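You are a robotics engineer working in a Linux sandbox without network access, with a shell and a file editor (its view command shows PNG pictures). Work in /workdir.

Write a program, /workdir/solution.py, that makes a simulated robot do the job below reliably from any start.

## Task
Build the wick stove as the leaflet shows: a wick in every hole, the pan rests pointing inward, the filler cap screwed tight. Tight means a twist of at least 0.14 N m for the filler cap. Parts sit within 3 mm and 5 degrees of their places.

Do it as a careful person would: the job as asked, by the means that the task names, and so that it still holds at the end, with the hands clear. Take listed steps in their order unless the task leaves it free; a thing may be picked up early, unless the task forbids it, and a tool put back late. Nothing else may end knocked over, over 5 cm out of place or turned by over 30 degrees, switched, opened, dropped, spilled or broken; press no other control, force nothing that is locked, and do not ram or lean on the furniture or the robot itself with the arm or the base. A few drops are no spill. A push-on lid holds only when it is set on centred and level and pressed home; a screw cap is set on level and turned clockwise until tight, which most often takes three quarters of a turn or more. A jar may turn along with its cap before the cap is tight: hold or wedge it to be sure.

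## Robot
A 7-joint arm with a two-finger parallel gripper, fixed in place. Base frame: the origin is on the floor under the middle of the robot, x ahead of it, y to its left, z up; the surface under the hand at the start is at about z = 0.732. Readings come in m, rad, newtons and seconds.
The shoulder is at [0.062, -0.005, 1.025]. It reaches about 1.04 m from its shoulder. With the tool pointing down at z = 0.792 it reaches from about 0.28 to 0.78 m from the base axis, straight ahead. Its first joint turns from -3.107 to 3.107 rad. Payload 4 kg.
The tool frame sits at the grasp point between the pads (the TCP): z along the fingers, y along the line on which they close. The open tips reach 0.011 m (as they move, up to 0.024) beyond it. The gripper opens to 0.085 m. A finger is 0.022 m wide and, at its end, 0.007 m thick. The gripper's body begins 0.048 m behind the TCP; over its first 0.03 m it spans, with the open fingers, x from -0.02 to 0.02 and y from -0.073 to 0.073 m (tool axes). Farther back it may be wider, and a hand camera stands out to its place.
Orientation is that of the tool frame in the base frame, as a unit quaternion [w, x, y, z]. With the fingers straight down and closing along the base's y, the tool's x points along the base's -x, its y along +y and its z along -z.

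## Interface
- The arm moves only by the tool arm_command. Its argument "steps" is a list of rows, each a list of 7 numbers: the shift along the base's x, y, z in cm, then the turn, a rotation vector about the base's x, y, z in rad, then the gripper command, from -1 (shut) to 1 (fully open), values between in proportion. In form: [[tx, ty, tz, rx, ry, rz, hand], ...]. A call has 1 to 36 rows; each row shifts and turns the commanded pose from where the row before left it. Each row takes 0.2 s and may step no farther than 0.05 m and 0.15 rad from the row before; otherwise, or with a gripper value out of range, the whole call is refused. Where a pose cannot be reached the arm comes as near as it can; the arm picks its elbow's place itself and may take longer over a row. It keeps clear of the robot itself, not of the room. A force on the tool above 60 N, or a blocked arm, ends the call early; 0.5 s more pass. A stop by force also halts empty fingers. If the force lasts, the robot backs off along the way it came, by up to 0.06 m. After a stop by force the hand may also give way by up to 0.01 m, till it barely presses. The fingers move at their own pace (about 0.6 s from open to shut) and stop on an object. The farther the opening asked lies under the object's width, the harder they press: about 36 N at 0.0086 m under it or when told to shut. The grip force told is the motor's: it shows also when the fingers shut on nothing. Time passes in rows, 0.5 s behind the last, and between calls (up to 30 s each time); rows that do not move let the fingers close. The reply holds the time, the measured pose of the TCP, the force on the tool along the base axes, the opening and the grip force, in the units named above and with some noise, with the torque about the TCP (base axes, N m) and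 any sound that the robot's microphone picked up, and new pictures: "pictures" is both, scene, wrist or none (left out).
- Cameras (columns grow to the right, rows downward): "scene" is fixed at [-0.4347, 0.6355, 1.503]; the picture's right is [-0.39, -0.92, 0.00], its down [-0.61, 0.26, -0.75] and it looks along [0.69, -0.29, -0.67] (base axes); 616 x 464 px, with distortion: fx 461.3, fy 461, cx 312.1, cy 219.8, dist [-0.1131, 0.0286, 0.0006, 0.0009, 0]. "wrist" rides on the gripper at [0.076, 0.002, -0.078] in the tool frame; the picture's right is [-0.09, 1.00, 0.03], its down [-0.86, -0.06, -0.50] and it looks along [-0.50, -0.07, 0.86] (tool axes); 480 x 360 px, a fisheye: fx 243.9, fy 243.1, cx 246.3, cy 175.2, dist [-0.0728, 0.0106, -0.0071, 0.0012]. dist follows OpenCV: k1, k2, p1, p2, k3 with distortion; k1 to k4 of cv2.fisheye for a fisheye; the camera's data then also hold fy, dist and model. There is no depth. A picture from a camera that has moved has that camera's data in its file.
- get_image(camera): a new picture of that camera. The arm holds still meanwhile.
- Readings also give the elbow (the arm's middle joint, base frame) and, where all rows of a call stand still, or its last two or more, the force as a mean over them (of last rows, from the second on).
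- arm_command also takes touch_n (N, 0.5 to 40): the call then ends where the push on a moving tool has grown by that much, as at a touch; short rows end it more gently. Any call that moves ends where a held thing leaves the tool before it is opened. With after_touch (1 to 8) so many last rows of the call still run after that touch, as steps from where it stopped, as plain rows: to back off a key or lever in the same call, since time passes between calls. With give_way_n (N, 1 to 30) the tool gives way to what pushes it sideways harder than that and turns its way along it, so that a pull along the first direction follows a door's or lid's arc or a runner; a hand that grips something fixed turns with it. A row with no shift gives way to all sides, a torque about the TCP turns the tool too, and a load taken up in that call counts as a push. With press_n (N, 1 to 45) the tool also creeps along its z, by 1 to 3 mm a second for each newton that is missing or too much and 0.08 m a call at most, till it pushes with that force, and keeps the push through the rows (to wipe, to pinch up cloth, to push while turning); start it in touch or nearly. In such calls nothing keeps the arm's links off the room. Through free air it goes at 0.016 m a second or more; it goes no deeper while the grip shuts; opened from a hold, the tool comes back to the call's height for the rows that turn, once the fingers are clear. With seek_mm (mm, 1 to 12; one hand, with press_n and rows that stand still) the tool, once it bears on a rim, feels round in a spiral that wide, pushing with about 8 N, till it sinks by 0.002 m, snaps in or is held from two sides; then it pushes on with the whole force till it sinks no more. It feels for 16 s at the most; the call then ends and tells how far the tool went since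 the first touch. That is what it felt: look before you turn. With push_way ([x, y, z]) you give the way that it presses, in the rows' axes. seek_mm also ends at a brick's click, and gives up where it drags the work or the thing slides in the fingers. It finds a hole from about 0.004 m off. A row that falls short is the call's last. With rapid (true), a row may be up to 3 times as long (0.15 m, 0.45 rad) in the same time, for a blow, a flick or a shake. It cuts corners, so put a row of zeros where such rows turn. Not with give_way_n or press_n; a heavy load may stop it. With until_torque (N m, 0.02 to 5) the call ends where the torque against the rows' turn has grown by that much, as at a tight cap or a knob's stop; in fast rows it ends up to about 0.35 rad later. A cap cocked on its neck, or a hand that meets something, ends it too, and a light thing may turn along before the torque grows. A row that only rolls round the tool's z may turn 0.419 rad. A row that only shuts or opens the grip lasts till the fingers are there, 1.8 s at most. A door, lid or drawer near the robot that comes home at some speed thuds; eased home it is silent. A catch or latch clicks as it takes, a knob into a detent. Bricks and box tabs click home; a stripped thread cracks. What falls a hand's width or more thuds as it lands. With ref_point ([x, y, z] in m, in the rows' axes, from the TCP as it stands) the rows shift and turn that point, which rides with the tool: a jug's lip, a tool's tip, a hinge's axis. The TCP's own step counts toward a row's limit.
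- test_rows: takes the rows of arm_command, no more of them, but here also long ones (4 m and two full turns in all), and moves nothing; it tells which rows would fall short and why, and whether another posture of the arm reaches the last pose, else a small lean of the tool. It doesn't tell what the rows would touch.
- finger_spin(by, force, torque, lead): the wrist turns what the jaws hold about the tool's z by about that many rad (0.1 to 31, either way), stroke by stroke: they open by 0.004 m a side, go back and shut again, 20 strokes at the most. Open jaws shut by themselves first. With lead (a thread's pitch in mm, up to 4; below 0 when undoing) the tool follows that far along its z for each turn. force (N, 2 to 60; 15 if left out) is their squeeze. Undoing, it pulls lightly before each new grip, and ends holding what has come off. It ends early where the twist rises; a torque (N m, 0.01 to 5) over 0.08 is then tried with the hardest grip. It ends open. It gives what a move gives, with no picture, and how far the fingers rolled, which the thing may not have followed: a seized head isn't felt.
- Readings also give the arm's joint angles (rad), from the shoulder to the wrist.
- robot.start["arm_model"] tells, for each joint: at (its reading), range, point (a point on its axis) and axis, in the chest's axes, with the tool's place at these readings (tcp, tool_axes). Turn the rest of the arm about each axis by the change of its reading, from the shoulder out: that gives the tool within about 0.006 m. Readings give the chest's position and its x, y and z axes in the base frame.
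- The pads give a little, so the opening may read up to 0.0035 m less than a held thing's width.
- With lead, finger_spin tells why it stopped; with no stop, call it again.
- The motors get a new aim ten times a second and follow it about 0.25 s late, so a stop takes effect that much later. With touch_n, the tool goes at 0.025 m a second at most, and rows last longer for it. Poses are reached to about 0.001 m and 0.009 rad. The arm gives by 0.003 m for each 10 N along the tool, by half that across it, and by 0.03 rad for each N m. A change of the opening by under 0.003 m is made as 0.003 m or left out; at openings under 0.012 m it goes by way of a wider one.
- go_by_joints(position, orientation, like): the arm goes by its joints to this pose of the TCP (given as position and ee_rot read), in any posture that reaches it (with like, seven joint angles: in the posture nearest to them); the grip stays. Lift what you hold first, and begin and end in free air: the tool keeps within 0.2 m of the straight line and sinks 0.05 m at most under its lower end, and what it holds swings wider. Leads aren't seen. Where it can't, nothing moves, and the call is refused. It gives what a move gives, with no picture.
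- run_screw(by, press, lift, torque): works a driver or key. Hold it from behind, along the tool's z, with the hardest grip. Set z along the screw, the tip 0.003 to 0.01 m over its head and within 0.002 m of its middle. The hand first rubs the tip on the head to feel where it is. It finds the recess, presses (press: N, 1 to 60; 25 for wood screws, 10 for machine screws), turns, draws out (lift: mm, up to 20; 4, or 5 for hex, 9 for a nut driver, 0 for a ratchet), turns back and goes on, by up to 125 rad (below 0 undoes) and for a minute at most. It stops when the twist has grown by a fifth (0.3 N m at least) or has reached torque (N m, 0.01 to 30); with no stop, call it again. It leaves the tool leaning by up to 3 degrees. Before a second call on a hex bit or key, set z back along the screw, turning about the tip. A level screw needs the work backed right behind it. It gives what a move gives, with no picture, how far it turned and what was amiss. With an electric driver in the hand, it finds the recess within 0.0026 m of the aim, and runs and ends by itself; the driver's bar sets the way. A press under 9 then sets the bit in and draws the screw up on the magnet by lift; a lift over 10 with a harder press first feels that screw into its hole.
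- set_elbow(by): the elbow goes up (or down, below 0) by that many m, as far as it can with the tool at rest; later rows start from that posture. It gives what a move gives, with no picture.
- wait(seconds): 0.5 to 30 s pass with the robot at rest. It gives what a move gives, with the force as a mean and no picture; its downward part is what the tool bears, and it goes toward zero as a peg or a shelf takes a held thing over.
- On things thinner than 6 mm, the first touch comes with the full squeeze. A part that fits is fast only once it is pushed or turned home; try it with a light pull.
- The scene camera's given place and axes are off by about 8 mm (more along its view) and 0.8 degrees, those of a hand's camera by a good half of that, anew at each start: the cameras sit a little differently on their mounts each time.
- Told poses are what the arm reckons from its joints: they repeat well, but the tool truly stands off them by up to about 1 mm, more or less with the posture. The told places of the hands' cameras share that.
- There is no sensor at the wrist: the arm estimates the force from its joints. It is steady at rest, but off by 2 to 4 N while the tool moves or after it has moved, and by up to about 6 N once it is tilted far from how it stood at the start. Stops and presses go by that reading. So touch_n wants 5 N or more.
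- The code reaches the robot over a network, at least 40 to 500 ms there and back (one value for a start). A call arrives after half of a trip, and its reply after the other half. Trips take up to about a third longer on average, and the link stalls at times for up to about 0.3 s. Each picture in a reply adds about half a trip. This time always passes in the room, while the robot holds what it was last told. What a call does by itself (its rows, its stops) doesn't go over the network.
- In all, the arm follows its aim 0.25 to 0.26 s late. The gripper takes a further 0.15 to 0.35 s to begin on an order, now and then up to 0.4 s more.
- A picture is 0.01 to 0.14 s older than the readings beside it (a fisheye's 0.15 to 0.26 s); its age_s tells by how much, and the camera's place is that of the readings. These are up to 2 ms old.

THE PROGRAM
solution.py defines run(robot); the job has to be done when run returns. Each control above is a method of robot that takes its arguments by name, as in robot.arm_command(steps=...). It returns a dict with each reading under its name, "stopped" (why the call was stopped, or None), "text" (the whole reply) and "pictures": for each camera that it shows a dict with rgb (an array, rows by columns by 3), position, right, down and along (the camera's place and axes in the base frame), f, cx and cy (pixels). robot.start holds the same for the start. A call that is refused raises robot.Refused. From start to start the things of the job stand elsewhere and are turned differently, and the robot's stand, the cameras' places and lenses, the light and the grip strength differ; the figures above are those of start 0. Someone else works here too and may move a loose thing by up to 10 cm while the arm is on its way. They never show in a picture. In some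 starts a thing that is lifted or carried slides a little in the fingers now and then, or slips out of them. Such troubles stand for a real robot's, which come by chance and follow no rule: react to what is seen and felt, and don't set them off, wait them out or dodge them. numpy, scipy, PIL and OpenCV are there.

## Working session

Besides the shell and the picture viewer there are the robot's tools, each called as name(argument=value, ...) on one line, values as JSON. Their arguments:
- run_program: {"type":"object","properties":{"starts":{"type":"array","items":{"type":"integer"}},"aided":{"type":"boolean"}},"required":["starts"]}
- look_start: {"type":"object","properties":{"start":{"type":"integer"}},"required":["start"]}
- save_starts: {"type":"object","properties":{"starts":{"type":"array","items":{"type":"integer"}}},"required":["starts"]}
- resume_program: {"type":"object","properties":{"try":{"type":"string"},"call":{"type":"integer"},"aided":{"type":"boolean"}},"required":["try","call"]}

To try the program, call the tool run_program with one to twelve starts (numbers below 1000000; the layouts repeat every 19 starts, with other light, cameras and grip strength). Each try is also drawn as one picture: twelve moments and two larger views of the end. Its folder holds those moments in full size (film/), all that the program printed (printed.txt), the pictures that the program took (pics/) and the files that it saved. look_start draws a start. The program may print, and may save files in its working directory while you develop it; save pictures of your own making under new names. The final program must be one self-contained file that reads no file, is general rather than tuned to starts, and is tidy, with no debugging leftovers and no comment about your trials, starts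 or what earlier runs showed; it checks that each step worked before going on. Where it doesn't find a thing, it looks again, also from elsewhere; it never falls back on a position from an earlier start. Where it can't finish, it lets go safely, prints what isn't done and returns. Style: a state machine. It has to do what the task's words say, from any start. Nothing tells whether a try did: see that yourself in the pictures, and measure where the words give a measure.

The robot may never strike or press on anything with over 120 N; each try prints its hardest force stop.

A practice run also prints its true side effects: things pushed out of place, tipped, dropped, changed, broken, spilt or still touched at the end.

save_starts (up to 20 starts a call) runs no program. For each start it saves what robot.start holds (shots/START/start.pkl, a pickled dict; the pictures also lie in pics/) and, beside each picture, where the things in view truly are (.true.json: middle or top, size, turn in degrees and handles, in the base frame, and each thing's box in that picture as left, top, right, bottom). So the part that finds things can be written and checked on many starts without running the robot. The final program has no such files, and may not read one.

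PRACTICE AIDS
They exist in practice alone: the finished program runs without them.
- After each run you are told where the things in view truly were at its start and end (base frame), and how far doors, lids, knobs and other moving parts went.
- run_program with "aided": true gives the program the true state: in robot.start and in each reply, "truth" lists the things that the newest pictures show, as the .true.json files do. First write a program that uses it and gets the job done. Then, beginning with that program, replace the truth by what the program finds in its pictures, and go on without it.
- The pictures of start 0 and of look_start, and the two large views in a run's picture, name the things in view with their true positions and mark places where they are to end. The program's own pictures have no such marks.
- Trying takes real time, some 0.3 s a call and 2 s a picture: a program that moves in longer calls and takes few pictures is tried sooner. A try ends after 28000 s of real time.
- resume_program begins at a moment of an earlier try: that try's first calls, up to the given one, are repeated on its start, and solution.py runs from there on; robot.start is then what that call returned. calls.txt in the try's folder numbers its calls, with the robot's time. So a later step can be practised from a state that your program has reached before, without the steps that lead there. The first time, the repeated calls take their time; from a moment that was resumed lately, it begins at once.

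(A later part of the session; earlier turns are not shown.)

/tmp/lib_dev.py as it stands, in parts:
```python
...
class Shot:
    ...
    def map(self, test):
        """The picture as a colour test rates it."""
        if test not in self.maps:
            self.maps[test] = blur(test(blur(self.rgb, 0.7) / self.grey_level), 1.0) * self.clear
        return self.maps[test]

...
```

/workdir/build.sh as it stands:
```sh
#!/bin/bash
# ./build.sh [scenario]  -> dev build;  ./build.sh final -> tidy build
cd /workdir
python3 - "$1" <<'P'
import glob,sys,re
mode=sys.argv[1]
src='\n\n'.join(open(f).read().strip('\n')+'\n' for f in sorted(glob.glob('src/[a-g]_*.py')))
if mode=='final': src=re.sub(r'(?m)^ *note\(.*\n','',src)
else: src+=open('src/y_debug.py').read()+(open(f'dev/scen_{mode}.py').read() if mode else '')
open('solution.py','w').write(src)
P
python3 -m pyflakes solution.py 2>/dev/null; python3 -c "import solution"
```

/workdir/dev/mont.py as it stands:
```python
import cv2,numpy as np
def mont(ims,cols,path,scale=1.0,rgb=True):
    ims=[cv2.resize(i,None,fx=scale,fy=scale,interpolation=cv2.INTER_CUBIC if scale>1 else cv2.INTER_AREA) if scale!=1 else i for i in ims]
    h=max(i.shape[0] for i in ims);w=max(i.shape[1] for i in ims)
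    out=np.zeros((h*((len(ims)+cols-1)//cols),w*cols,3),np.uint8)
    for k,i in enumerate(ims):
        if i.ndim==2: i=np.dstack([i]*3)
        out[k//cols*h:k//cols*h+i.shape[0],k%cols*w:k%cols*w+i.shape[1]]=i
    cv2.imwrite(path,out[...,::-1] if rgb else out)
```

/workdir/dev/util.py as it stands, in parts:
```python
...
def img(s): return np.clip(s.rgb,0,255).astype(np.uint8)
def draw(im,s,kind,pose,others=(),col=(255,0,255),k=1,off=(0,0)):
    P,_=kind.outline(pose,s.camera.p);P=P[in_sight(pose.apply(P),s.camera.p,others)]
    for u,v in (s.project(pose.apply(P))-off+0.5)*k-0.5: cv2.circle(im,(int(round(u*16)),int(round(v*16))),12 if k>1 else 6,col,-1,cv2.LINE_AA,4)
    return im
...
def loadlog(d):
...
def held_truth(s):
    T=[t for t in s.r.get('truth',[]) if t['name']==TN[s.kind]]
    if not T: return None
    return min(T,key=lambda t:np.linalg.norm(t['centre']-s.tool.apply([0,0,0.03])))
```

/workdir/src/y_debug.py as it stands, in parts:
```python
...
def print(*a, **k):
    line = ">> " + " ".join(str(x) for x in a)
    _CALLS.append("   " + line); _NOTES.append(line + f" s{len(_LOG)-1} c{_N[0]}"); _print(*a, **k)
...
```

```bash
cd /workdir && ./build.sh && cat dev/t13.py dev/scen_scatter.py dev/sl.py dev/util.py && ls dev/fp | wc -l
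```

```text
from util import *
import util
class FR: pass
Job.choose.__globals__['note']=lambda *a,**k:None
def make(n):
    r=FR();r.start=pickle.load(open(f'/workdir/shots/{n}/start.pkl','rb'));T=truth(n)
    j=Job(r);j.bench=Bench(true_pose(T['stove tank'][0],TANK))
    for nm,k in NAMES.items():
        if k not in (TANK,CAP): j.bench.loose+=[Thing(k,true_pose(t,k)) for t in T.get(nm,[])]
    for k in RACKS: j.bench.place_rack(k,True)
    return j
def advance(j):
    st=j.step;out=""
    if st.kind is not CAP or j.bench.waiting(CAP):
        j.choose()
        st=j.step;c,g,spin=j.planner().plan(j.part,st);j.bench.loose.remove(j.part)
        if not j.bench.is_stray(j.part): j.bench.homes.append(Thing(j.part.kind,upright(j.part.pose.p,j.part.pose.yaw)))
        if st.name not in [f'wick {i}' for i in range(2,8)] or c>3.5 or j.bench.is_stray(j.part): out+=f" |{st.name[:3]}{'' if st.final else 'UP' if st.seat.stands else 'LAY'} {c:.1f} {180-g.pose.tilt/DEG:.0f}"+(f"w{g.width*1000:.0f}" if st.kind is REST or not j.part.pose.stands else "")
    if not st.final: j.bench.loose.append(j.bench.seated(st))
    else: j.bench.fitted.append(st)
    j.steps.pop(0);return out
if __name__=='__main__':
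  for n in range(19)[int(sys.argv[1])::2]:
    j=make(n);t0=time.time();out=f"{n:2d}"
    while j.steps: out+=advance(j)
    print(out,round(time.time()-t0))

# ---- scenario: let parts go on the way, take pictures of where they land
_follow, _choose = Arm.follow, Job.choose
_RNG = [None]; _SEEN = set()
def _follow2(self, route):
    j = _JOB[0]
    if _RNG[0] is None: _RNG[0] = np.random.default_rng(int(j.robot.start["pictures"]["wrist"]["f"] * 1000))
    r = _RNG[0]
    if j.held:
        k = j.step.kind
        p = {CAP: 1, WICK: 0.55, WIDE: 0.5, NARROW: 0.6, SPREADER: 1, SHIELD: 0.5, REST: 1}[k]
        if r.random() < p:
            poses, last = [], self.pose
            for leg in route:
                for pose, following in zip(leg, leg[1:] + [None]):
                    if (following is None or np.linalg.norm(following.p - last.p) > 0.042
                            or np.linalg.norm(turn_vector(following.R @ last.R.T)) > 0.135):
                        poses.append(pose); last = pose
            poses = poses[:33]
            n = int(r.integers(1, 6)) if r.random() < 0.55 else int(r.integers(1, len(poses)))
            rows = self.rows_through(poses[:n + 3])
            hand = min(2 * (self.gap + 0.012) / FULL_GAP - 1, 1)
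            self.take(self.robot.arm_command(steps=[[float(v) for v in row] + [hand if i >= n else -1] for i, row in enumerate(rows)], pictures="none"))
            self.grip(0.085)
            note("dropped", self.pose, n, len(poses), *self.pose.p)
            raise Trouble("let go")
    _follow(self, route)
def _recover(self):
    self.arm.grip(min(self.arm.gap + 0.01, 0.085)); self.held = None
    self.arm.line(self.arm.within_reach(self.arm.pose.shifted(UP * 0.05)))
    self.steps.pop(0); self.troubles = 0
    return State.CHOOSE
def _choose2(self):
    tag = self.step.kind if self.steps else None
    if tag in (WIDE, None) and tag not in _SEEN:
        _SEEN.add(tag)
        self.arm.grip(FULL_GAP); middle = self.arm.azimuth(self.bench.tank.pose.p)
        [self.overlook(middle + side * DEG, 0.40, self.bench.level) for side in (40, 20, 0, -20, -40)]
        [self.overlook(middle + side * DEG, 0.60, self.bench.level) for side in range(-45, 46, 15)]
    return _choose(self)
Arm.follow, Job.recover, Job.choose = _follow2, _recover, _choose2
LEAST_RATING[CAP] = 0.3
_print = lambda *a, **k: None
import sys,re
for d in sys.argv[1:]:
    print('==',d[5:],end=' ');n={};out=[]
    for l in open(d+'/notes.txt'):
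        m=re.search(r': track s\d+.* err (\S+) (\S+) (\S+) tilt (\S+)/(\S+)',l)
        if ': touch' in l: n[l.split(':')[0]]=n.get(l.split(':')[0],0)+1
        if m:
            e=[float(x) for x in m.groups()]
            if max(map(abs,e[:3]))>2.5 or abs(e[3]-e[4])>2.8: out.append(l.strip())
        elif l.startswith('>>') or 'seek' in l or 'slid' in l or 'fallen' in l or 'stage' in l: out.append(l.strip()[:300])
        elif 'tight' in l: print('cap',l.split()[-2],end=' ')
        elif l.startswith('cpu'): print(l.strip(),end=' ')
    print({k:v for k,v in n.items() if v>1})
    for l in out[:24]: print('  ',l)
import sys,pickle,json,glob,time
sys.path.insert(0,'/workdir');sys.path.insert(0,'/workdir/dev')
import numpy as np, cv2
np.set_printoptions(precision=4,suppress=True,linewidth=160,legacy='1.25')
from mont import mont
import importlib.util
def lib(parts):
    src=''.join(open(f).read() for p in parts for f in sorted(glob.glob(f'/workdir/src/{p}_*.py')))
    open('/tmp/lib_dev.py','w').write(src)
    g={'__name__':'lib'};exec(compile(src,'/tmp/lib_dev.py','exec'),g);return g
globals().update({k:v for k,v in lib('abcdefg').items() if not k.startswith('__')})
def loadrun(d):
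    start,log=pickle.load(open(d+'/log.pkl','rb'))
    shots=[]
    for r in log:
        s=Shot(r['pictures']['wrist'],tool_pose(r),r['finger_gap']);s.tag=r['tag'];s.r=r
        if 'mount' in r: s.correct(r['mount'])
        shots.append(s)
    return start,shots
def truth(n):
    T={}
    for f in ('scene','wrist'):
        for t in json.load(open(f'/workdir/shots/{n}/pics/000_{f}.true.json'))['things']:
            L=T.setdefault(t['name'],[])
            if not any(x['centre']==t['centre'] for x in L): L.append(t)
    return T
def img(s): return np.clip(s.rgb,0,255).astype(np.uint8)
def draw(im,s,kind,pose,others=(),col=(255,0,255),k=1,off=(0,0)):
    P,_=kind.outline(pose,s.camera.p);P=P[in_sight(pose.apply(P),s.camera.p,others)]
    for u,v in (s.project(pose.apply(P))-off+0.5)*k-0.5: cv2.circle(im,(int(round(u*16)),int(round(v*16))),12 if k>1 else 6,col,-1,cv2.LINE_AA,4)
    return im
def crop(s,things,centre,w=60,k=4,others=(),h=None):
    h=h or w
    u,v=s.project(centre).round().astype(int);M=np.array([[k,0,-(u-w-0.5)*k-0.5],[0,k,-(v-h-0.5)*k-0.5]],float)
    im=cv2.warpAffine(img(s),M,(2*w*k,2*h*k),flags=cv2.INTER_CUBIC)
    for (kind,pose),col in zip(things,[(255,0,255),(0,255,255),(0,255,0)]*9): draw(im,s,kind,pose,others,col,k,(u-w,v-h))
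    return im
def survey(d):
    start,shots=loadrun(d);mount,p,yaw=pickle.load(open(d+'/cal.pkl','rb'))
    for s in shots: s.correct(mount)
    tank=upright(p,yaw)
    white=np.median(np.concatenate([s.colours(tank.apply(circle(0.055,0.062,36)))[0] for s in shots[:8]]),0);white/=white.mean()
    for s in shots: s.rgb/=white
    return shots,upright(p,yaw),truth(int(d.split('start')[1])%19)
def true_pose(t,kind,z0=None):
    c=np.array(t['centre'])
    if kind.name=='pan rest':
        R=turn(UP*(t['yaw']+180)*DEG)@turn([0,t['tilt']*DEG,0]);return Pose(c-R@[0.0215,0,0.0715],R)
    return upright(at_height(c,t['foot_top_z'][0]),(t['yaw']-90)*DEG if kind.name=='tank' else 0)
NAMES={'stove tank':TANK,'stove wick':WICK,'wide flame sleeve':WIDE,'narrow flame sleeve':NARROW,'wind shield':SHIELD,'flame spreader':SPREADER,'pan rest':REST,'filler cap':CAP}
def loadlog(d):
    log=sum((pickle.load(open(f,'rb'))[1] for f in sorted(glob.glob(d+'/log*.pkl'))),[]);out=[]
    for r in log:
        pic=dict(r['pictures']['wrist']);pic['rgb']=cv2.imdecode(pic['rgb'],1)
        s=Shot(pic,tool_pose(r),r['finger_gap'],r['white']).correct(r['mount']);s.r=r;s.tag=r['tag'];s.step=r['step']
        s.held=Pose(*r['held']) if r['held'] else None
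        s.things=[Thing(KINDS[n],Pose(*p)) for n,p in r['things']]
        s.kind=next((k for k in KINDS.values() if s.step.startswith(k.name)),None)
        out.append(s)
    return out
KINDS={k.name:k for k in (TANK,CAP,WICK,WIDE,NARROW,SHIELD,SPREADER,REST,BOTTLE,*RACKS.values())};KINDS["rack"]=Kind("rack",[Ring(0.04,0,0.03)],0.04,0.03)
TN={v:k for k,v in NAMES.items()}
def held_truth(s):
    T=[t for t in s.r.get('truth',[]) if t['name']==TN[s.kind]]
    if not T: return None
    return min(T,key=lambda t:np.linalg.norm(t['centre']-s.tool.apply([0,0,0.03])))
104
```

run_program(starts=[0,1,2,3,4,15], aided=true)

```text
start 0: the program ran to its end; ended at 1503 s after 664 calls; force stops 0; side effects: none; picture: runs/016_start0/film.png
truly, at the start (base frame, m): stove tank middle [0.403, 0.424, 0.772], turned 34.0 degrees; stove wick middle [0.112, 0.547, 0.767], turned 123.0 degrees; stove wick middle [0.136, 0.515, 0.767], turned -160.0 degrees; stove wick middle [0.16, 0.483, 0.767], turned -74.0 degrees; stove wick middle [0.184, 0.451, 0.767], turned 55.0 degrees; stove wick middle [0.147, 0.574, 0.767], turned 4.0 degrees; stove wick middle [0.171, 0.541, 0.767], turned 49.0 degrees; stove wick middle [0.195, 0.509, 0.767], turned 85.0 degrees; stove wick middle [0.219, 0.477, 0.767], turned -166.0 degrees; wide flame sleeve middle [0.702, 0.289, 0.775], turned -83.0 degrees; narrow flame sleeve middle [-0.032, 0.568, 0.777], turned 83.0 degrees; wind shield middle [0.251, 0.662, 0.78], turned 131.0 degrees; flame spreader middle [0.318, 0.2, 0.745], turned -34.0 degrees; pan rest middle [0.527, 0.282, 0.809], turned -176.0 degrees; pan rest middle [0.53, 0.227, 0.809], turned -176.0 degrees; pan rest middle [0.534, 0.172, 0.809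], turned -176.0 degrees
truly, at the end (base frame, m): stove tank middle [0.401, 0.425, 0.772], turned 35.0 degrees; stove wick middle [0.366, 0.432, 0.803], turned 95.0 degrees; stove wick middle [0.422, 0.396, 0.803], turned -92.0 degrees; stove wick middle [0.395, 0.39, 0.803], turned -68.0 degrees; stove wick middle [0.381, 0.455, 0.803], turned 0.0 degrees; wide flame sleeve middle [0.402, 0.425, 0.835], turned -94.0 degrees; narrow flame sleeve middle [0.401, 0.425, 0.847], turned 27.0 degrees; wind shield middle [0.401, 0.426, 0.832], turned 103.0 degrees; flame spreader middle [0.4, 0.425, 0.897], turned -18.0 degrees; pan rest middle [0.473, 0.433, 0.855], turned 5.0 degrees; pan rest middle [0.36, 0.484, 0.855], turned 125.0 degrees; pan rest middle [0.37, 0.359, 0.856], turned -115.0 degrees; filler cap middle [0.455, 0.347, 0.794], turned -157.0 degrees; slotted block middle [0.507, 0.225, 0.748], turned -86.0 degrees; wick block middle [0.166, 0.512, 0.749], turned -53.0 degrees
flame spreader, pick: the part is not in the fingers
wind shield, carry: the arm was stopped: stopped in row 9: the held thing left the tool; the commanded pose is now the measured one
wind shield, carry: the arm was stopped: stopped in row 7: the held thing left the tool; the commanded pose is now the measured one
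The stove is built.

start 1: the program ran to its end; ended at 899 s after 498 calls; force stops 0; side effects: none; picture: runs/016_start1/film.png
truly, at the start (base frame, m): stove tank middle [0.477, 0.443, 0.777], turned 36.0 degrees; stove wick middle [0.062, 0.591, 0.772], turned -31.0 degrees; stove wick middle [0.098, 0.572, 0.772], turned -29.0 degrees; stove wick middle [0.133, 0.554, 0.772], turned -128.0 degrees; stove wick middle [0.168, 0.535, 0.772], turned -44.0 degrees; stove wick middle [0.083, 0.63, 0.772], turned -53.0 degrees; stove wick middle [0.118, 0.611, 0.772], turned -60.0 degrees; stove wick middle [0.154, 0.593, 0.772], turned 60.0 degrees; stove wick middle [0.189, 0.574, 0.772], turned -7.0 degrees; wide flame sleeve middle [0.701, 0.371, 0.779], turned -163.0 degrees; narrow flame sleeve middle [0.185, 0.718, 0.782], turned -151.0 degrees; wind shield middle [0.365, 0.708, 0.784], turned 70.0 degrees; flame spreader middle [0.235, 0.386, 0.749], turned -122.0 degrees; pan rest middle [0.582, 0.267, 0.814], turned -178.0 degrees; pan rest middle [0.583, 0.212, 0.814], turned -178.0 degrees; pan rest middle [0.585, 0.157, 0.814], turned -178.0 degrees
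truly, at the end (base frame, m): stove tank middle [0.481, 0.444, 0.777], turned 37.0 degrees; stove wick middle [0.459, 0.473, 0.808], turned -100.0 degrees; stove wick middle [0.502, 0.416, 0.808], turned -37.0 degrees; stove wick middle [0.476, 0.408, 0.808], turned -134.0 degrees; wide flame sleeve middle [0.481, 0.444, 0.839], turned -143.0 degrees; narrow flame sleeve middle [0.481, 0.444, 0.852], turned -174.0 degrees; wind shield middle [0.481, 0.445, 0.836], turned 16.0 degrees; flame spreader middle [0.482, 0.444, 0.901], turned -130.0 degrees; pan rest middle [0.451, 0.376, 0.86], turned -113.0 degrees; pan rest middle [0.552, 0.453, 0.86], turned 7.0 degrees; pan rest middle [0.437, 0.503, 0.86], turned 127.0 degrees; filler cap middle [0.537, 0.368, 0.799], turned 117.0 degrees; slotted block middle [0.56, 0.212, 0.753], turned -88.0 degrees; small palm oil bottle middle [0.609, 0.083, 0.795], turned -70.0 degrees; small palm oil bottle middle [0.742, 0.21, 0.795], turned 15.0 degrees; small palm oil bottle middle [0.694, 0.129, 0.795], turned -17.0 degrees
The stove is built.

start 2: the program ran to its end; ended at 890 s after 499 calls; force stops 0; side effects: none; picture: runs/016_start2/film.png
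truly, at the start (base frame, m): stove tank middle [0.507, 0.511, 0.77], turned -42.0 degrees; stove wick middle [0.135, 0.649, 0.765], turned -63.0 degrees; stove wick middle [0.165, 0.622, 0.765], turned -33.0 degrees; stove wick middle [0.194, 0.595, 0.765], turned -74.0 degrees; stove wick middle [0.224, 0.568, 0.765], turned 57.0 degrees; stove wick middle [0.165, 0.681, 0.765], turned -89.0 degrees; stove wick middle [0.194, 0.655, 0.765], turned -113.0 degrees; stove wick middle [0.224, 0.628, 0.765], turned -104.0 degrees; stove wick middle [0.254, 0.601, 0.765], turned 133.0 degrees; wide flame sleeve middle [0.313, 0.695, 0.773], turned 153.0 degrees; narrow flame sleeve middle [0.425, 0.725, 0.775], turned 64.0 degrees; wind shield middle [0.708, 0.373, 0.778], turned 34.0 degrees; flame spreader middle [0.373, 0.344, 0.743], turned 54.0 degrees; pan rest middle [0.553, 0.26, 0.807], turned -129.0 degrees; pan rest middle [0.596, 0.225, 0.807], turned -129.0 degrees; pan rest middle [0.639, 0.19, 0.807], turned -129.0 degrees
truly, at the end (base frame, m): stove tank middle [0.509, 0.511, 0.77], turned -43.0 degrees; stove wick middle [0.485, 0.484, 0.801], turned 0.0 degrees; stove wick middle [0.533, 0.538, 0.801], turned -146.0 degrees; wide flame sleeve middle [0.509, 0.511, 0.833], turned 67.0 degrees; narrow flame sleeve middle [0.509, 0.511, 0.845], turned 51.0 degrees; wind shield middle [0.508, 0.511, 0.83], turned 6.0 degrees; flame spreader middle [0.509, 0.51, 0.895], turned 56.0 degrees; pan rest middle [0.438, 0.527, 0.853], turned 167.0 degrees; pan rest middle [0.558, 0.564, 0.854], turned 47.0 degrees; pan rest middle [0.53, 0.44, 0.854], turned -73.0 degrees; filler cap middle [0.444, 0.441, 0.792], turned 179.0 degrees; wick block middle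 [0.194, 0.625, 0.747], turned -42.0 degrees; leaflet middle [0.742, 0.688, 0.863], turned -45.0 degrees
The stove is built.

start 3: the program ran to its end; ended at 1089 s after 561 calls; force stops 0; side effects: none; picture: runs/016_start3/film.png
truly, at the start (base frame, m): stove tank middle [0.421, 0.529, 0.773], turned -62.0 degrees; stove wick middle [0.109, 0.576, 0.768], turned 78.0 degrees; stove wick middle [0.135, 0.546, 0.768], turned -3.0 degrees; stove wick middle [0.162, 0.516, 0.768], turned -109.0 degrees; stove wick middle [0.188, 0.486, 0.768], turned 76.0 degrees; stove wick middle [0.142, 0.605, 0.768], turned 118.0 degrees; stove wick middle [0.168, 0.575, 0.768], turned -88.0 degrees; stove wick middle [0.195, 0.545, 0.768], turned -51.0 degrees; stove wick middle [0.221, 0.515, 0.768], turned -149.0 degrees; wide flame sleeve middle [0.607, 0.388, 0.776], turned -89.0 degrees; narrow flame sleeve middle [0.344, 0.759, 0.778], turned -13.0 degrees; wind shield middle [0.109, 0.731, 0.781], turned -34.0 degrees; flame spreader middle [0.274, 0.668, 0.746], turned -167.0 degrees; pan rest middle [0.518, 0.298, 0.81], turned -148.0 degrees; pan rest middle [0.548, 0.251, 0.81], turned -148.0 degrees; pan rest middle [0.577, 0.204, 0.81], turned -148.0 degrees
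truly, at the end (base frame, m): stove tank middle [0.42, 0.527, 0.773], turned -64.0 degrees; stove wick middle [0.386, 0.54, 0.804], turned 114.0 degrees; wide flame sleeve middle [0.421, 0.527, 0.836], turned -62.0 degrees; narrow flame sleeve middle [0.42, 0.528, 0.848], turned -33.0 degrees; wind shield middle [0.42, 0.529, 0.833], turned -126.0 degrees; flame spreader middle [0.42, 0.528, 0.898], turned 175.0 degrees; pan rest middle [0.413, 0.456, 0.856], turned -94.0 degrees; pan rest middle [0.359, 0.569, 0.857], turned 146.0 degrees; pan rest middle [0.487, 0.56, 0.857], turned 26.0 degrees; filler cap middle [0.334, 0.486, 0.795], turned -108.0 degrees; slotted block middle [0.528, 0.239, 0.749], turned -58.0 degrees; wick block middle [0.165, 0.546, 0.75], turned -49.0 degrees; leaflet middle [0.594, 0.758, 0.866], turned -47.0 degrees; small palm oil bottle middle [0.674, 0.2, 0.791], turned -50.0 degrees
flame spreader, seat: the part does not go in
The stove is built.

start 4: the program ran to its end; ended at 1254 s after 706 calls; force stops 0; side effects: none; picture: runs/016_start4/film.png
truly, at the start (base frame, m): stove tank middle [0.477, 0.569, 0.768], turned -52.0 degrees; stove wick middle [0.144, 0.647, 0.763], turned -127.0 degrees; stove wick middle [0.16, 0.61, 0.763], turned 118.0 degrees; stove wick middle [0.176, 0.573, 0.763], turned -134.0 degrees; stove wick middle [0.192, 0.537, 0.763], turned -63.0 degrees; stove wick middle [0.185, 0.664, 0.763], turned 163.0 degrees; stove wick middle [0.201, 0.627, 0.763], turned -154.0 degrees; stove wick middle [0.217, 0.591, 0.763], turned 86.0 degrees; stove wick middle [0.233, 0.554, 0.763], turned 147.0 degrees; wide flame sleeve middle [0.087, 0.743, 0.77], turned 175.0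 degrees; narrow flame sleeve middle [0.257, 0.782, 0.773], turned 171.0 degrees; wind shield middle [0.614, 0.399, 0.775], turned -66.0 degrees; flame spreader middle [0.299, 0.379, 0.74], turned 52.0 degrees; pan rest middle [0.512, 0.317, 0.805], turned -118.0 degrees; pan rest middle [0.561, 0.292, 0.805], turned -118.0 degrees; pan rest middle [0.61, 0.266, 0.805], turned -118.0 degrees
truly, at the end (base frame, m): stove tank middle [0.478, 0.569, 0.768], turned -52.0 degrees; stove wick middle [0.507, 0.591, 0.799], turned 101.0 degrees; stove wick middle [0.501, 0.541, 0.799], turned -157.0 degrees; stove wick middle [0.483, 0.605, 0.799], turned 168.0 degrees; wide flame sleeve middle [0.479, 0.57, 0.83], turned 167.0 degrees; narrow flame sleeve middle [0.478, 0.57, 0.843], turned 149.0 degrees; wind shield middle [0.479, 0.569, 0.827], turned 17.0 degrees; flame spreader middle [0.478, 0.57, 0.892], turned 45.0 degrees; pan rest middle [0.512, 0.317, 0.805], turned -118.0 degrees; pan rest middle [0.299, 0.424, 0.73], turned 14.0 degrees; pan rest middle [0.609, 0.266, 0.805], turned -118.0 degrees; filler cap middle [0.403, 0.511, 0.79], turned -27.0 degrees; wick block middle [0.189, 0.6, 0.745], turned -66.0 degrees; slotted block middle [0.55, 0.271, 0.744], turned -28.0 degrees
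pan rest 3, inspect: the part is not to be seen in its place
pan rest 3, inspect: the part is not to be seen in its place
pan rest 3, carry: the hand cannot get at the seat
pan rest 3, carry: the hand cannot get at the seat
pan rest 3, carry: the hand cannot get at the seat
pan rest 3, carry: the hand cannot get at the seat
pan rest 3, carry: the hand cannot get at the seat
pan rest 3, carry: the hand cannot get at the seat
pan rest 3, carry: the hand cannot get at the seat
pan rest 3, carry: the hand cannot get at the seat
pan rest 3, carry: the hand cannot get at the seat
pan rest 3, carry: the hand cannot get at the seat
pan rest 3, carry: the hand cannot get at the seat
Not done: pan rest 3, pan rest 1, pan rest 2

start 15: the program ran to its end; ended at 980 s after 496 calls; force stops 0; side effects: none; picture: runs/016_start15/film.png
truly, at the start (base frame, m): stove tank middle [0.363, 0.471, 0.776], turned -48.0 degrees; stove wick middle [0.018, 0.504, 0.771], turned 111.0 degrees; stove wick middle [0.05, 0.479, 0.771], turned 169.0 degrees; stove wick middle [0.082, 0.455, 0.771], turned 62.0 degrees; stove wick middle [0.113, 0.431, 0.771], turned -57.0 degrees; stove wick middle [0.045, 0.539, 0.771], turned -115.0 degrees; stove wick middle [0.077, 0.514, 0.771], turned 75.0 degrees; stove wick middle [0.108, 0.49, 0.771], turned -4.0 degrees; stove wick middle [0.14, 0.466, 0.771], turned 100.0 degrees; wide flame sleeve middle [0.643, 0.332, 0.779], turned -69.0 degrees; narrow flame sleeve middle [0.041, 0.73, 0.781], turned -81.0 degrees; wind shield middle [0.491, 0.181, 0.784], turned 125.0 degrees; flame spreader middle [-0.01, 0.633, 0.749], turned 13.0 degrees; pan rest middle [0.332, 0.745, 0.813], turned 175.0 degrees; pan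 rest middle [0.327, 0.69, 0.813], turned 175.0 degrees; pan rest middle [0.322, 0.635, 0.813], turned 175.0 degrees
truly, at the end (base frame, m): stove tank middle [0.363, 0.472, 0.776], turned -48.0 degrees; stove wick middle [0.399, 0.471, 0.807], turned 122.0 degrees; stove wick middle [0.327, 0.474, 0.807], turned -131.0 degrees; stove wick middle [0.339, 0.499, 0.807], turned -18.0 degrees; stove wick middle [0.388, 0.446, 0.807], turned 8.0 degrees; wide flame sleeve middle [0.363, 0.473, 0.839], turned -42.0 degrees; narrow flame sleeve middle [0.364, 0.472, 0.851], turned -114.0 degrees; wind shield middle [0.364, 0.472, 0.836], turned 167.0 degrees; flame spreader middle [0.364, 0.473, 0.901], turned -20.0 degrees; pan rest middle [0.293, 0.494, 0.86], turned 162.0 degrees; pan rest middle [0.418, 0.522, 0.86], turned 42.0 degrees; pan rest middle [0.379, 0.401, 0.86], turned -78.0 degrees; filler cap middle [0.293, 0.408, 0.799], turned -52.0 degrees; leaflet middle [0.623, 0.613, 0.869], turned -33.0 degrees; small palm oil bottle middle [0.622, 0.147, 0.794], turned -69.0 degrees; slotted block middle [0.304, 0.69, 0.752], turned -95.0 degrees
The stove is built.
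```

```bash
cd /workdir && python3 dev/sl.py runs/016_* | cut -c1-220; grep -n "pan rest" runs/016_start4/notes.txt | head -70 | cut -c1-200
```

```text
== 016_start0 cap 18.54 cpu 293 {'pan rest 1': 2, 'pan rest 3': 2}
   narrow sleeve: track s73 c374 0.54 0.54 2.02 55.60 err -0.4 -0.1 3.0 tilt 0.3/0
   narrow sleeve: track s74 c377 0.55 0.55 2.12 55.60 err 0.1 -0.4 3.8 tilt 0.1/0
   >> flame spreader, pick: the part is not in the fingers s78 c397
   >> wind shield, carry: the arm was stopped: stopped in row 9: the held thing left the tool; the commanded pose is now the measured one s102 c467
   >> wind shield, carry: the arm was stopped: stopped in row 7: the held thing left the tool; the commanded pose is now the measured one s121 c513
   pan rest 1: seek s153 c622 -0.98
   pan rest 3: seek s159 c655 -0.31
   >> The stove is built. s161 c664
== 016_start1 cap 18.29 cpu 84 {'pan rest 3': 3}
   wind shield: track s83 c389 0.50 0.50 3.31 3.10 err 1.9 1.3 2.9 tilt 0.1/3
   wind shield: track s84 c392 0.55 0.55 3.58 3.10 err 1.4 -1.5 2.7 tilt 0.3/2
   pan rest 2: track s95 c445  err 2.6 -0.1 0.4 tilt 0.8/2 yaw 0.3
   pan rest 3: seek s102 c483 22.36
   pan rest 3: seek s102 c489 0.60
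   >> The stove is built. s104 c498
== 016_start15 cap 18.29 cpu 88 {'pan rest 3': 3}
   >> The stove is built. s104 c496
== 016_start2 cap 18.29 cpu 77 {'wick 3': 3, 'pan rest 2': 2, 'pan rest 1': 2, 'pan rest 3': 2}
   pan rest 2: seek s92 c435 0.55
   pan rest 1: seek s98 c462 0.66
   pan rest 3: seek s104 c490 0.17
   >> The stove is built. s106 c499
== 016_start3 cap 18.29 cpu 87 {'wick 6': 2, 'flame spreader': 16, 'pan rest 2': 2, 'pan rest 1': 2}
   flame spreader: track s80 c361 0.39 0.43 5.94 13.60 err -0.6 0.1 4.8 tilt 0.1/0
   flame spreader: track s81 c366 0.43 0.47 5.95 13.60 err -0.0 -0.0 4.9 tilt 0.3/0
   flame spreader: track s82 c372 0.43 0.45 5.60 13.60 err 0.5 0.3 4.9 tilt 0.4/0
   flame spreader: track s83 c375 0.43 0.45 4.35 13.60 err -0.4 0.2 5.0 tilt 0.3/1
   flame spreader: track s84 c379 0.43 0.45 4.49 13.60 err -0.2 0.6 5.1 tilt 0.3/0
   flame spreader: track s85 c384 0.43 0.45 4.59 13.60 err -0.4 0.8 4.8 tilt 0.2/0
   flame spreader: track s86 c387 0.43 0.45 4.40 13.60 err -0.1 0.7 4.8 tilt 0.1/0
   flame spreader: track s87 c391 0.43 0.44 4.40 13.60 err -0.2 0.2 4.9 tilt 0.2/0
   flame spreader: track s88 c397 0.44 0.45 6.00 13.60 err -0.2 0.6 4.8 tilt 0.2/0
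   flame spreader: track s89 c403 0.46 0.48 5.68 13.60 err 0.4 0.6 4.7 tilt 0.2/0
   flame spreader: track s90 c406 0.44 0.46 5.42 13.60 err -0.3 0.8 4.8 tilt 0.2/0
   flame spreader: track s91 c411 0.42 0.45 5.82 13.60 err 0.3 0.0 5.2 tilt 0.2/0
   flame spreader: track s92 c416 0.44 0.46 5.92 13.60 err -0.2 -0.1 5.1 tilt 0.3/0
   flame spreader: track s93 c420 0.44 0.48 5.94 13.60 err -0.4 0.2 5.1 tilt 0.2/0
   flame spreader: track s94 c423 0.46 0.48 5.46 13.60 err 0.1 0.2 4.9 tilt 0.1/0
   flame spreader: seek s94 c427 5.13
   flame spreader: track s95 c428 0.46 0.48 4.25 14.10 err 0.3 0.3 3.2 tilt 0.9/3
   >> flame spreader, seat: the part does not go in s95 c428
   flame spreader: track s96 c433 0.48 0.50 4.44 14.10 err 0.0 0.2 3.1 tilt 0.1/3
   pan rest 2: seek s109 c492 -0.38
   pan rest 1: seek s121 c552 0.72
   >> The stove is built. s123 c561
== 016_start4 cap 18.27 cpu 156 {'wick 8': 2, 'pan rest 3': 21}
   pan rest 3: seek s91 c467 -0.02
   >> pan rest 3, inspect: the part is not to be seen in its place s93 c475
   >> pan rest 3, inspect: the part is not to be seen in its place s95 c481
   pan rest 3: stage s112 c518 49.42 0.24 -0.05 0.00 90.00
   pan rest 3: stage s119 c544 47.13 0.18 -0.05 0.00 90.00
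   pan rest 3: stage s126 c571 47.05 0.18 -0.05 0.00 90.00
   pan rest 3: stage s133 c599 47.05 0.18 -0.05 0.00 90.00
   pan rest 3: stage s140 c622 47.05 0.18 -0.05 0.00 90.00
   pan rest 3: stage s147 c646 47.05 0.18 -0.05 0.00 90.00
   pan rest 3: stage s154 c670 47.05 0.18 -0.05 0.00 90.00
   >> pan rest 3, carry: the hand cannot get at the seat s156 c683
   >> pan rest 3, carry: the hand cannot get at the seat s156 c685
   >> pan rest 3, carry: the hand cannot get at the seat s156 c687
   >> pan rest 3, carry: the hand cannot get at the seat s156 c689
   >> pan rest 3, carry: the hand cannot get at the seat s156 c691
   >> pan rest 3, carry: the hand cannot get at the seat s156 c693
   >> pan rest 3, carry: the hand cannot get at the seat s156 c695
   >> pan rest 3, carry: the hand cannot get at the seat s156 c697
   >> pan rest 3, carry: the hand cannot get at the seat s156 c699
   >> pan rest 3, carry: the hand cannot get at the seat s156 c701
   >> pan rest 3, carry: the hand cannot get at the seat s156 c703
   >> Not done: pan rest 3, pan rest 1, pan rest 2 s156 c706
5:filler cap: survey pan rest s19 c43 0.62 err 0.2 0.2 -0.2 tilt 1.7/2 yaw 0.3
6:filler cap: survey pan rest s19 c43 0.59 err 0.3 0.6 -0.2 tilt 1.8/2 yaw 0.5
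7:filler cap: survey pan rest s19 c43 0.56 err 0.3 -0.1 -0.1 tilt 1.7/2 yaw 0.3
143:pan rest 3: plan s87 c387 3.78 12.00 11.95 58.00
144:pan rest 3: locate s89 c392 0.73 0.99 err 0.1 0.2 -0.1 tilt 1.8/2 yaw 0.4
145:pan rest 3: track s90 c400  err 0.3 0.2 0.5 tilt 2.0/2 yaw 0.2
146:pan rest 3: track s91 c403  err 1.0 -0.3 0.5 tilt 0.2/1 yaw -0.4
147:pan rest 3: tank s91 c403 0.57 82.57 err -0.1 0.7 0.3 tilt 0.0/0 yaw -0.1
148:pan rest 3: touch s91 c407 26.30
149:pan rest 3: touch s91 c411 26.59
150:pan rest 3: touch s91 c415 26.29
151:pan rest 3: touch s91 c418 26.27
152:pan rest 3: touch s91 c420 26.54
153:pan rest 3: touch s91 c425 26.45
154:pan rest 3: touch s91 c427 26.44
155:pan rest 3: touch s91 c432 26.42
156:pan rest 3: touch s91 c436 26.10
157:pan rest 3: touch s91 c441 26.13
158:pan rest 3: touch s91 c446 26.47
159:pan rest 3: touch s91 c451 26.39
160:pan rest 3: touch s91 c456 26.29
161:pan rest 3: touch s91 c461 26.31
162:pan rest 3: touch s91 c466 26.39
163:pan rest 3: seek s91 c467 -0.02
164:pan rest 3: press s91 c468 -0.23
165:pan rest 3: tank s93 c475 0.59 139.59 err -0.5 0.7 0.3 tilt 0.0/0 yaw -0.2
166:pan rest 3: inspect s93 c475 0.13 0.85 -0.61 -0.55 -2.20 0.16 err -1.4 -105.4 118.6 tilt 0.2/90 yaw -4.1
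167:>> pan rest 3, inspect: the part is not to be seen in its place s93 c475
168:pan rest 3: tank s95 c481 0.57 142.02 err -0.4 0.6 0.3 tilt 0.0/0 yaw -0.1
169:pan rest 3: inspect s95 c481 0.13 0.84 0.16 0.25 -2.31 0.53 err -0.9 -105.5 118.6 tilt 0.5/90 yaw -6.2
170:>> pan rest 3, inspect: the part is not to be seen in its place s95 c481
171:pan rest 3: tank s96 c486 0.58 120.77 err 0.9 -0.0 0.3 tilt 0.0/0 yaw -0.2
172:pan rest 3: survey pan rest s108 c510 0.67 err 1.0 0.6 -0.1 tilt 1.5/2 yaw -0.3
173:pan rest 3: survey pan rest s108 c510 0.65 err 0.6 0.7 -0.1 tilt 1.7/2 yaw 0.1
174:pan rest 3: survey bottle s108 c510 0.47
175:pan rest 3: survey bottle s108 c510 0.42
176:pan rest 3: survey bottle s108 c510 0.42
177:pan rest 3: search s108 c510 0.63 0.46 0.43 0.40 0.39 err 1.1 0.2 0.4 tilt 90.0/90 yaw -0.1
178:pan rest 3: examine s112 c518 0.71 2.01 err 0.2 0.0 0.3 tilt 90.0/90 yaw -0.1
179:pan rest 3: stage s112 c518 49.42 0.24 -0.05 0.00 90.00
180:pan rest 3: plan s112 c518 3.71 120.00 30.00 15.00
181:pan rest 3: locate s113 c520 0.82 0.98 err 0.3 -0.4 0.8 tilt 90.0/90 yaw 0.2
182:pan rest 3: track s114 c527  err -0.1 -1.2 -0.0 tilt 89.8/90 yaw 0.4
183:pan rest 3: track s115 c530  err -0.0 -0.1 -0.3 tilt 90.2/90 yaw 0.3
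184:pan rest 3: touch s115 c534 0.06
185:pan rest 3: examine s119 c544 0.73 1.97 err -0.2 -0.5 0.3 tilt 90.0/90 yaw 0.5
186:pan rest 3: stage s119 c544 47.13 0.18 -0.05 0.00 90.00
187:pan rest 3: plan s119 c544 1.42 90.00 0.00 15.00
188:pan rest 3: locate s120 c546 0.80 0.98 err -0.0 -0.4 0.8 tilt 90.0/90 yaw 0.3
189:pan rest 3: track s121 c552  err -0.0 -1.2 -0.0 tilt 90.0/90 yaw 0.0
190:pan rest 3: track s122 c555  err -0.2 -0.5 0.2 tilt 90.1/90 yaw 0.1
191:pan rest 3: touch s122 c561 0.49
192:pan rest 3: examine s126 c571 0.73 1.99 err -0.1 0.4 0.3 tilt 90.0/90 yaw 0.3
193:pan rest 3: stage s126 c571 47.05 0.18 -0.05 0.00 90.00
194:pan rest 3: plan s126 c571 1.34 90.00 0.00 15.00
195:pan rest 3: locate s127 c573 0.80 0.98 err 0.0 0.3 0.8 tilt 90.0/90 yaw 0.1
196:pan rest 3: track s128 c581  err -0.4 -0.7 0.5 tilt 89.9/90 yaw -0.2
197:pan rest 3: track s129 c584  err -0.6 -0.8 0.8 tilt 89.7/90 yaw 0.3
198:pan rest 3: touch s129 c589 -0.46
199:pan rest 3: examine s133 c599 0.72 2.00 err 0.1 0.5 0.3 tilt 90.0/90 yaw 0.4
200:pan rest 3: stage s133 c599 47.05 0.18 -0.05 0.00 90.00
201:pan rest 3: plan s133 c599 1.34 90.00 0.00 15.00
202:pan rest 3: locate s134 c601 0.80 0.98 err 0.1 0.1 0.8 tilt 90.0/90 yaw 0.2
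203:pan rest 3: track s135 c606  err -0.7 -0.3 0.5 tilt 89.9/90 yaw 0.3
204:pan rest 3: track s136 c609  err -0.1 0.3 0.4 tilt 90.3/90 yaw 0.4
205:pan rest 3: touch s136 c612 -0.05
206:pan rest 3: examine s140 c622 0.72 2.04 err -0.0 0.4 0.3 tilt 90.0/90 yaw 0.5
207:pan rest 3: stage s140 c622 47.05 0.18 -0.05 0.00 90.00
208:pan rest 3: plan s140 c622 1.34 90.00 0.00 15.00
209:pan rest 3: locate s141 c624 0.79 0.98 err -0.0 0.2 0.8 tilt 90.0/90 yaw 0.2
```

View /workdir/runs/016_start4/film.png

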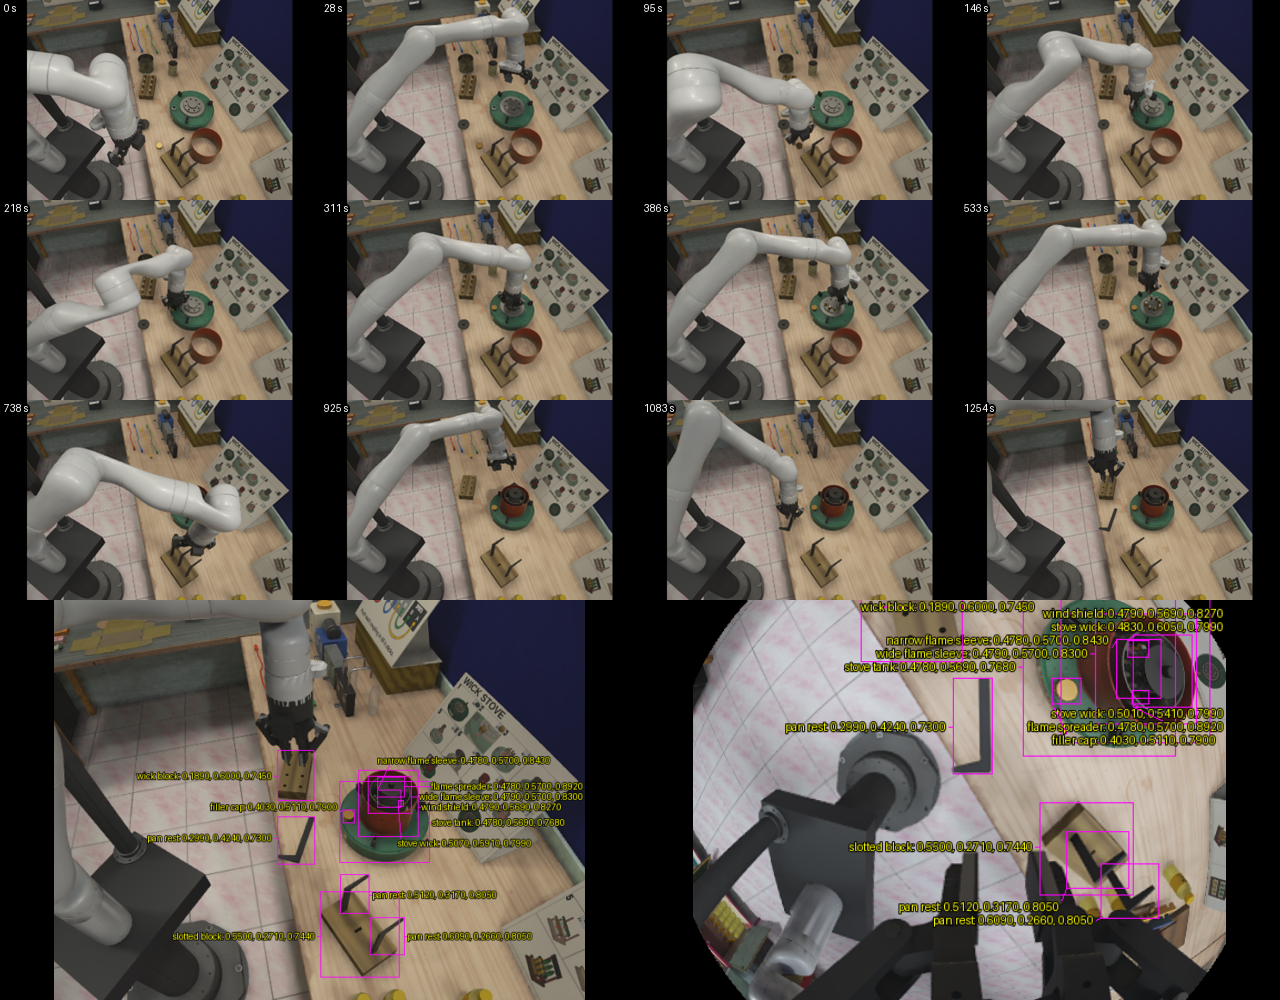

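```bash
cd /workdir && grep -nE "^(39[2-9]|40[0-9]|41[01]|46[4-9]|47[0-2]) " runs/016_start4/trace.txt | cut -c1-330; cat > dev/t50.py <<'E'
from util import *
d=sys.argv[1];L=loadlog(d);ims=[]
for i in map(int,sys.argv[2:]):
    s=L[i];im=cv2.resize(img(s),None,fx=2,fy=2,interpolation=cv2.INTER_CUBIC)
    if s.held is not None: draw(im,s,s.kind,s.tool@s.held,k=2)
    t=held_truth(s) if s.kind else None
    print(i,s.tag,t and (t['centre'],t['tilt'],t['yaw']))
    ims.append(im)
cv2.imwrite('/tmp/n.png',cv2.cvtColor(mont(ims,2),cv2.COLOR_RGB2BGR)) if False else None
W=np.vstack([np.hstack((ims+[ims[0]*0])[k:k+2]) for k in range(0,len(ims),2)])
cv2.imwrite('/tmp/n.png',W[...,::-1])
E
cd dev && python3 t50.py ../runs/016_start4 90 91
```

```text
627:392 t741.3 send/line/pick [0.5627, 0.2944, 0.9026] F[-0.3, 0.7, 1.3] T[-0.08, -0.16, 0.02] gap 0.0741 j7 2.222 
628:393 t742.1 send/line/settle/pick [0.5636, 0.2948, 0.9039] F[-1.2, 0.7, 0.5] T[-0.04, -0.23, 0.06] gap 0.0741 j7 2.22 
629:394 t742.9 send/line/settle/pick [0.5635, 0.2937, 0.9025] F[-1.3, 1.1, 0.9] T[-0.19, -0.28, -0.07] gap 0.0741 j7 2.224 
630:395 t744.7 send/line/pick [0.5626, 0.2945, 0.8727] F[-0.7, -0.3, 1.6] T[0.02, -0.15, 0.06] gap 0.0741 j7 2.229 
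631:396 t745.4 send/line/settle/pick [0.5632, 0.2933, 0.8731] F[-0.1, 0.3, 1.3] T[-0.04, -0.05, 0.12] gap 0.0741 j7 2.224 
632:397 t747.2 send/rest/grip/pick [0.5634, 0.2932, 0.8734] F[-0.52, 0.29, 1.26] T[0.17, -0.05, 0.09] gap 0.0581 j7 2.227 
633:398 t748.8 send/line/pick [0.5628, 0.2933, 0.9089] F[-0.7, -1.1, -0.4] T[0.2, -0.13, 0.02] gap 0.0581 j7 2.21 
634:399 t749.6 send/rest/shoot/_shoot2/pick [0.5625, 0.2937, 0.909] F[-0.87, -0.92, -0.03] T[0.26, -0.1, 0.01] gap 0.0581 j7 2.208 
637:400 t754.1 send/follow/go/approach/carry [0.4097, 0.5964, 0.9799] F[-1.7, -0.9, 0.1] T[0.07, -0.14, -0.14] gap 0.0581 j7 0.262 
638:401 t755.7 send/line/approach/carry [0.4104, 0.5953, 0.9587] F[-1.6, 0.2, 1.5] T[-0.22, -0.11, -0.09] gap 0.0581 j7 0.26 
639:402 t756.5 send/rest/shoot/_shoot2/carry [0.4106, 0.5952, 0.959] F[-1.61, 0.25, 1.47] T[-0.22, -0.11, -0.11] gap 0.0581 j7 0.26 
643:403 t757.6 send/line/seat [0.4094, 0.5958, 0.95] F[-1.6, -0.8, 1.7] T[0.02, -0.1, -0.07] gap 0.0581 j7 0.262 
644:404 t758.4 send/line/peck/feel_for_seat/seat [0.4106, 0.5955, 0.9503] F[-1.7, -1.3, 0.3] T[0.01, -0.12, -0.09] gap 0.0581 j7 0.267 
645:405 t759.1 send/line/settle/peck/feel_for_seat [0.4098, 0.5951, 0.95] F[-1.1, -0.8, 0.0] T[0.08, -0.06, 0.0] gap 0.0581 j7 0.271 
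646:406 t761.0 send/line/peck/feel_for_seat/seat [0.41, 0.5954, 0.9456] F[-1.2, -1.1, 1.3] T[0.14, -0.06, -0.05] gap 0.0581 j7 0.272 stopped in row 6: the force on the tool changed by as much as was asked; the commanded pose now lies on the row's line, as far along as the tool got
648:407 t761.8 send/line/peck/feel_for_seat/seat [0.41, 0.5956, 0.9481] F[-1.7, -1.5, -1.2] T[0.24, -0.15, -0.12] gap 0.0581 j7 0.262 
649:408 t762.6 send/line/settle/peck/feel_for_seat [0.4112, 0.5947, 0.9489] F[-1.9, -0.7, -0.3] T[0.13, -0.12, -0.14] gap 0.0581 j7 0.264 
650:409 t763.3 send/line/settle/peck/feel_for_seat [0.4111, 0.5957, 0.9485] F[-1.0, -0.6, 0.2] T[0.05, -0.13, -0.02] gap 0.0581 j7 0.271 
651:410 t765.1 send/line/peck/feel_for_seat/seat [0.4109, 0.5963, 0.9459] F[-1.2, -0.1, 1.1] T[0.02, -0.05, -0.03] gap 0.0581 j7 0.272 stopped in row 6: the force on the tool changed by as much as was asked; the commanded pose now lies on the row's line, as far along as the tool got
653:411 t765.9 send/line/peck/feel_for_seat/seat [0.4101, 0.5959, 0.9481] F[-0.9, 0.1, -1.6] T[0.03, -0.07, -0.06] gap 0.0581 j7 0.271 
718:464 t818.2 send/line/settle/peck/feel_for_seat [0.4094, 0.5952, 0.949] F[-0.4, 0.1, -0.8] T[0.05, -0.02, -0.04] gap 0.0577 j7 0.255 
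719:465 t819.8 send/line/peck/feel_for_seat/seat [0.4092, 0.5959, 0.9457] F[-0.5, 1.0, 1.8] T[-0.2, 0.0, 0.02] gap 0.0577 j7 0.244 stopped in row 5: the force on the tool changed by as much as was asked; the commanded pose now lies on the row's line, as far along as the tool got
721:466 t828.1 send/rest/feel_for_seat/seat [0.4143, 0.5934, 0.9193] F[-1.35, -0.35, 6.5] T[0.15, -0.31, 0.02] gap 0.0577 j7 0.258 the tool went since the first touch: [0.0046, -0.0027, -0.0263] stopped in row 4: it sank and bears again, or is held from two sides; the commanded pose is now the measured one
723:467 t829.7 send/rest/seat [0.4149, 0.5943, 0.919] F[-1.99, -2.01, 7.69] T[0.11, -0.18, -0.04] gap 0.0577 j7 0.26 
725:468 t830.4 send/line/release [0.4151, 0.5939, 0.9189] F[-2.0, -1.9, 6.8] T[0.2, -0.06, -0.02] gap 0.0577 j7 0.264 
726:469 t832.4 send/rest/grip/release [0.4145, 0.5945, 0.919] F[-1.67, -2.07, 0.79] T[0.29, -0.28, -0.07] gap 0.0675 j7 0.26 heard: thud
727:470 t833.8 send/line/release [0.4144, 0.5928, 0.9421] F[-1.2, -0.9, -0.9] T[0.1, -0.18, -0.14] gap 0.0675 j7 0.253 
728:471 t835.0 send/follow/go/look/inspect [0.3805, 0.5823, 1.0198] F[-1.9, 1.1, 0.9] T[-0.07, -0.18, -0.02] gap 0.0675 j7 0.168 
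729:472 t835.8 send/rest/shoot/_shoot2/look [0.3802, 0.5826, 1.0202] F[-1.73, 0.2, 1.7] T[0.01, -0.24, -0.04] gap 0.0675 j7 0.168 
90 pick ([0.56, 0.292, 0.84], 2, -118.0)
91 carry ([0.41, 0.597, 0.89], 1, 158.0)
```

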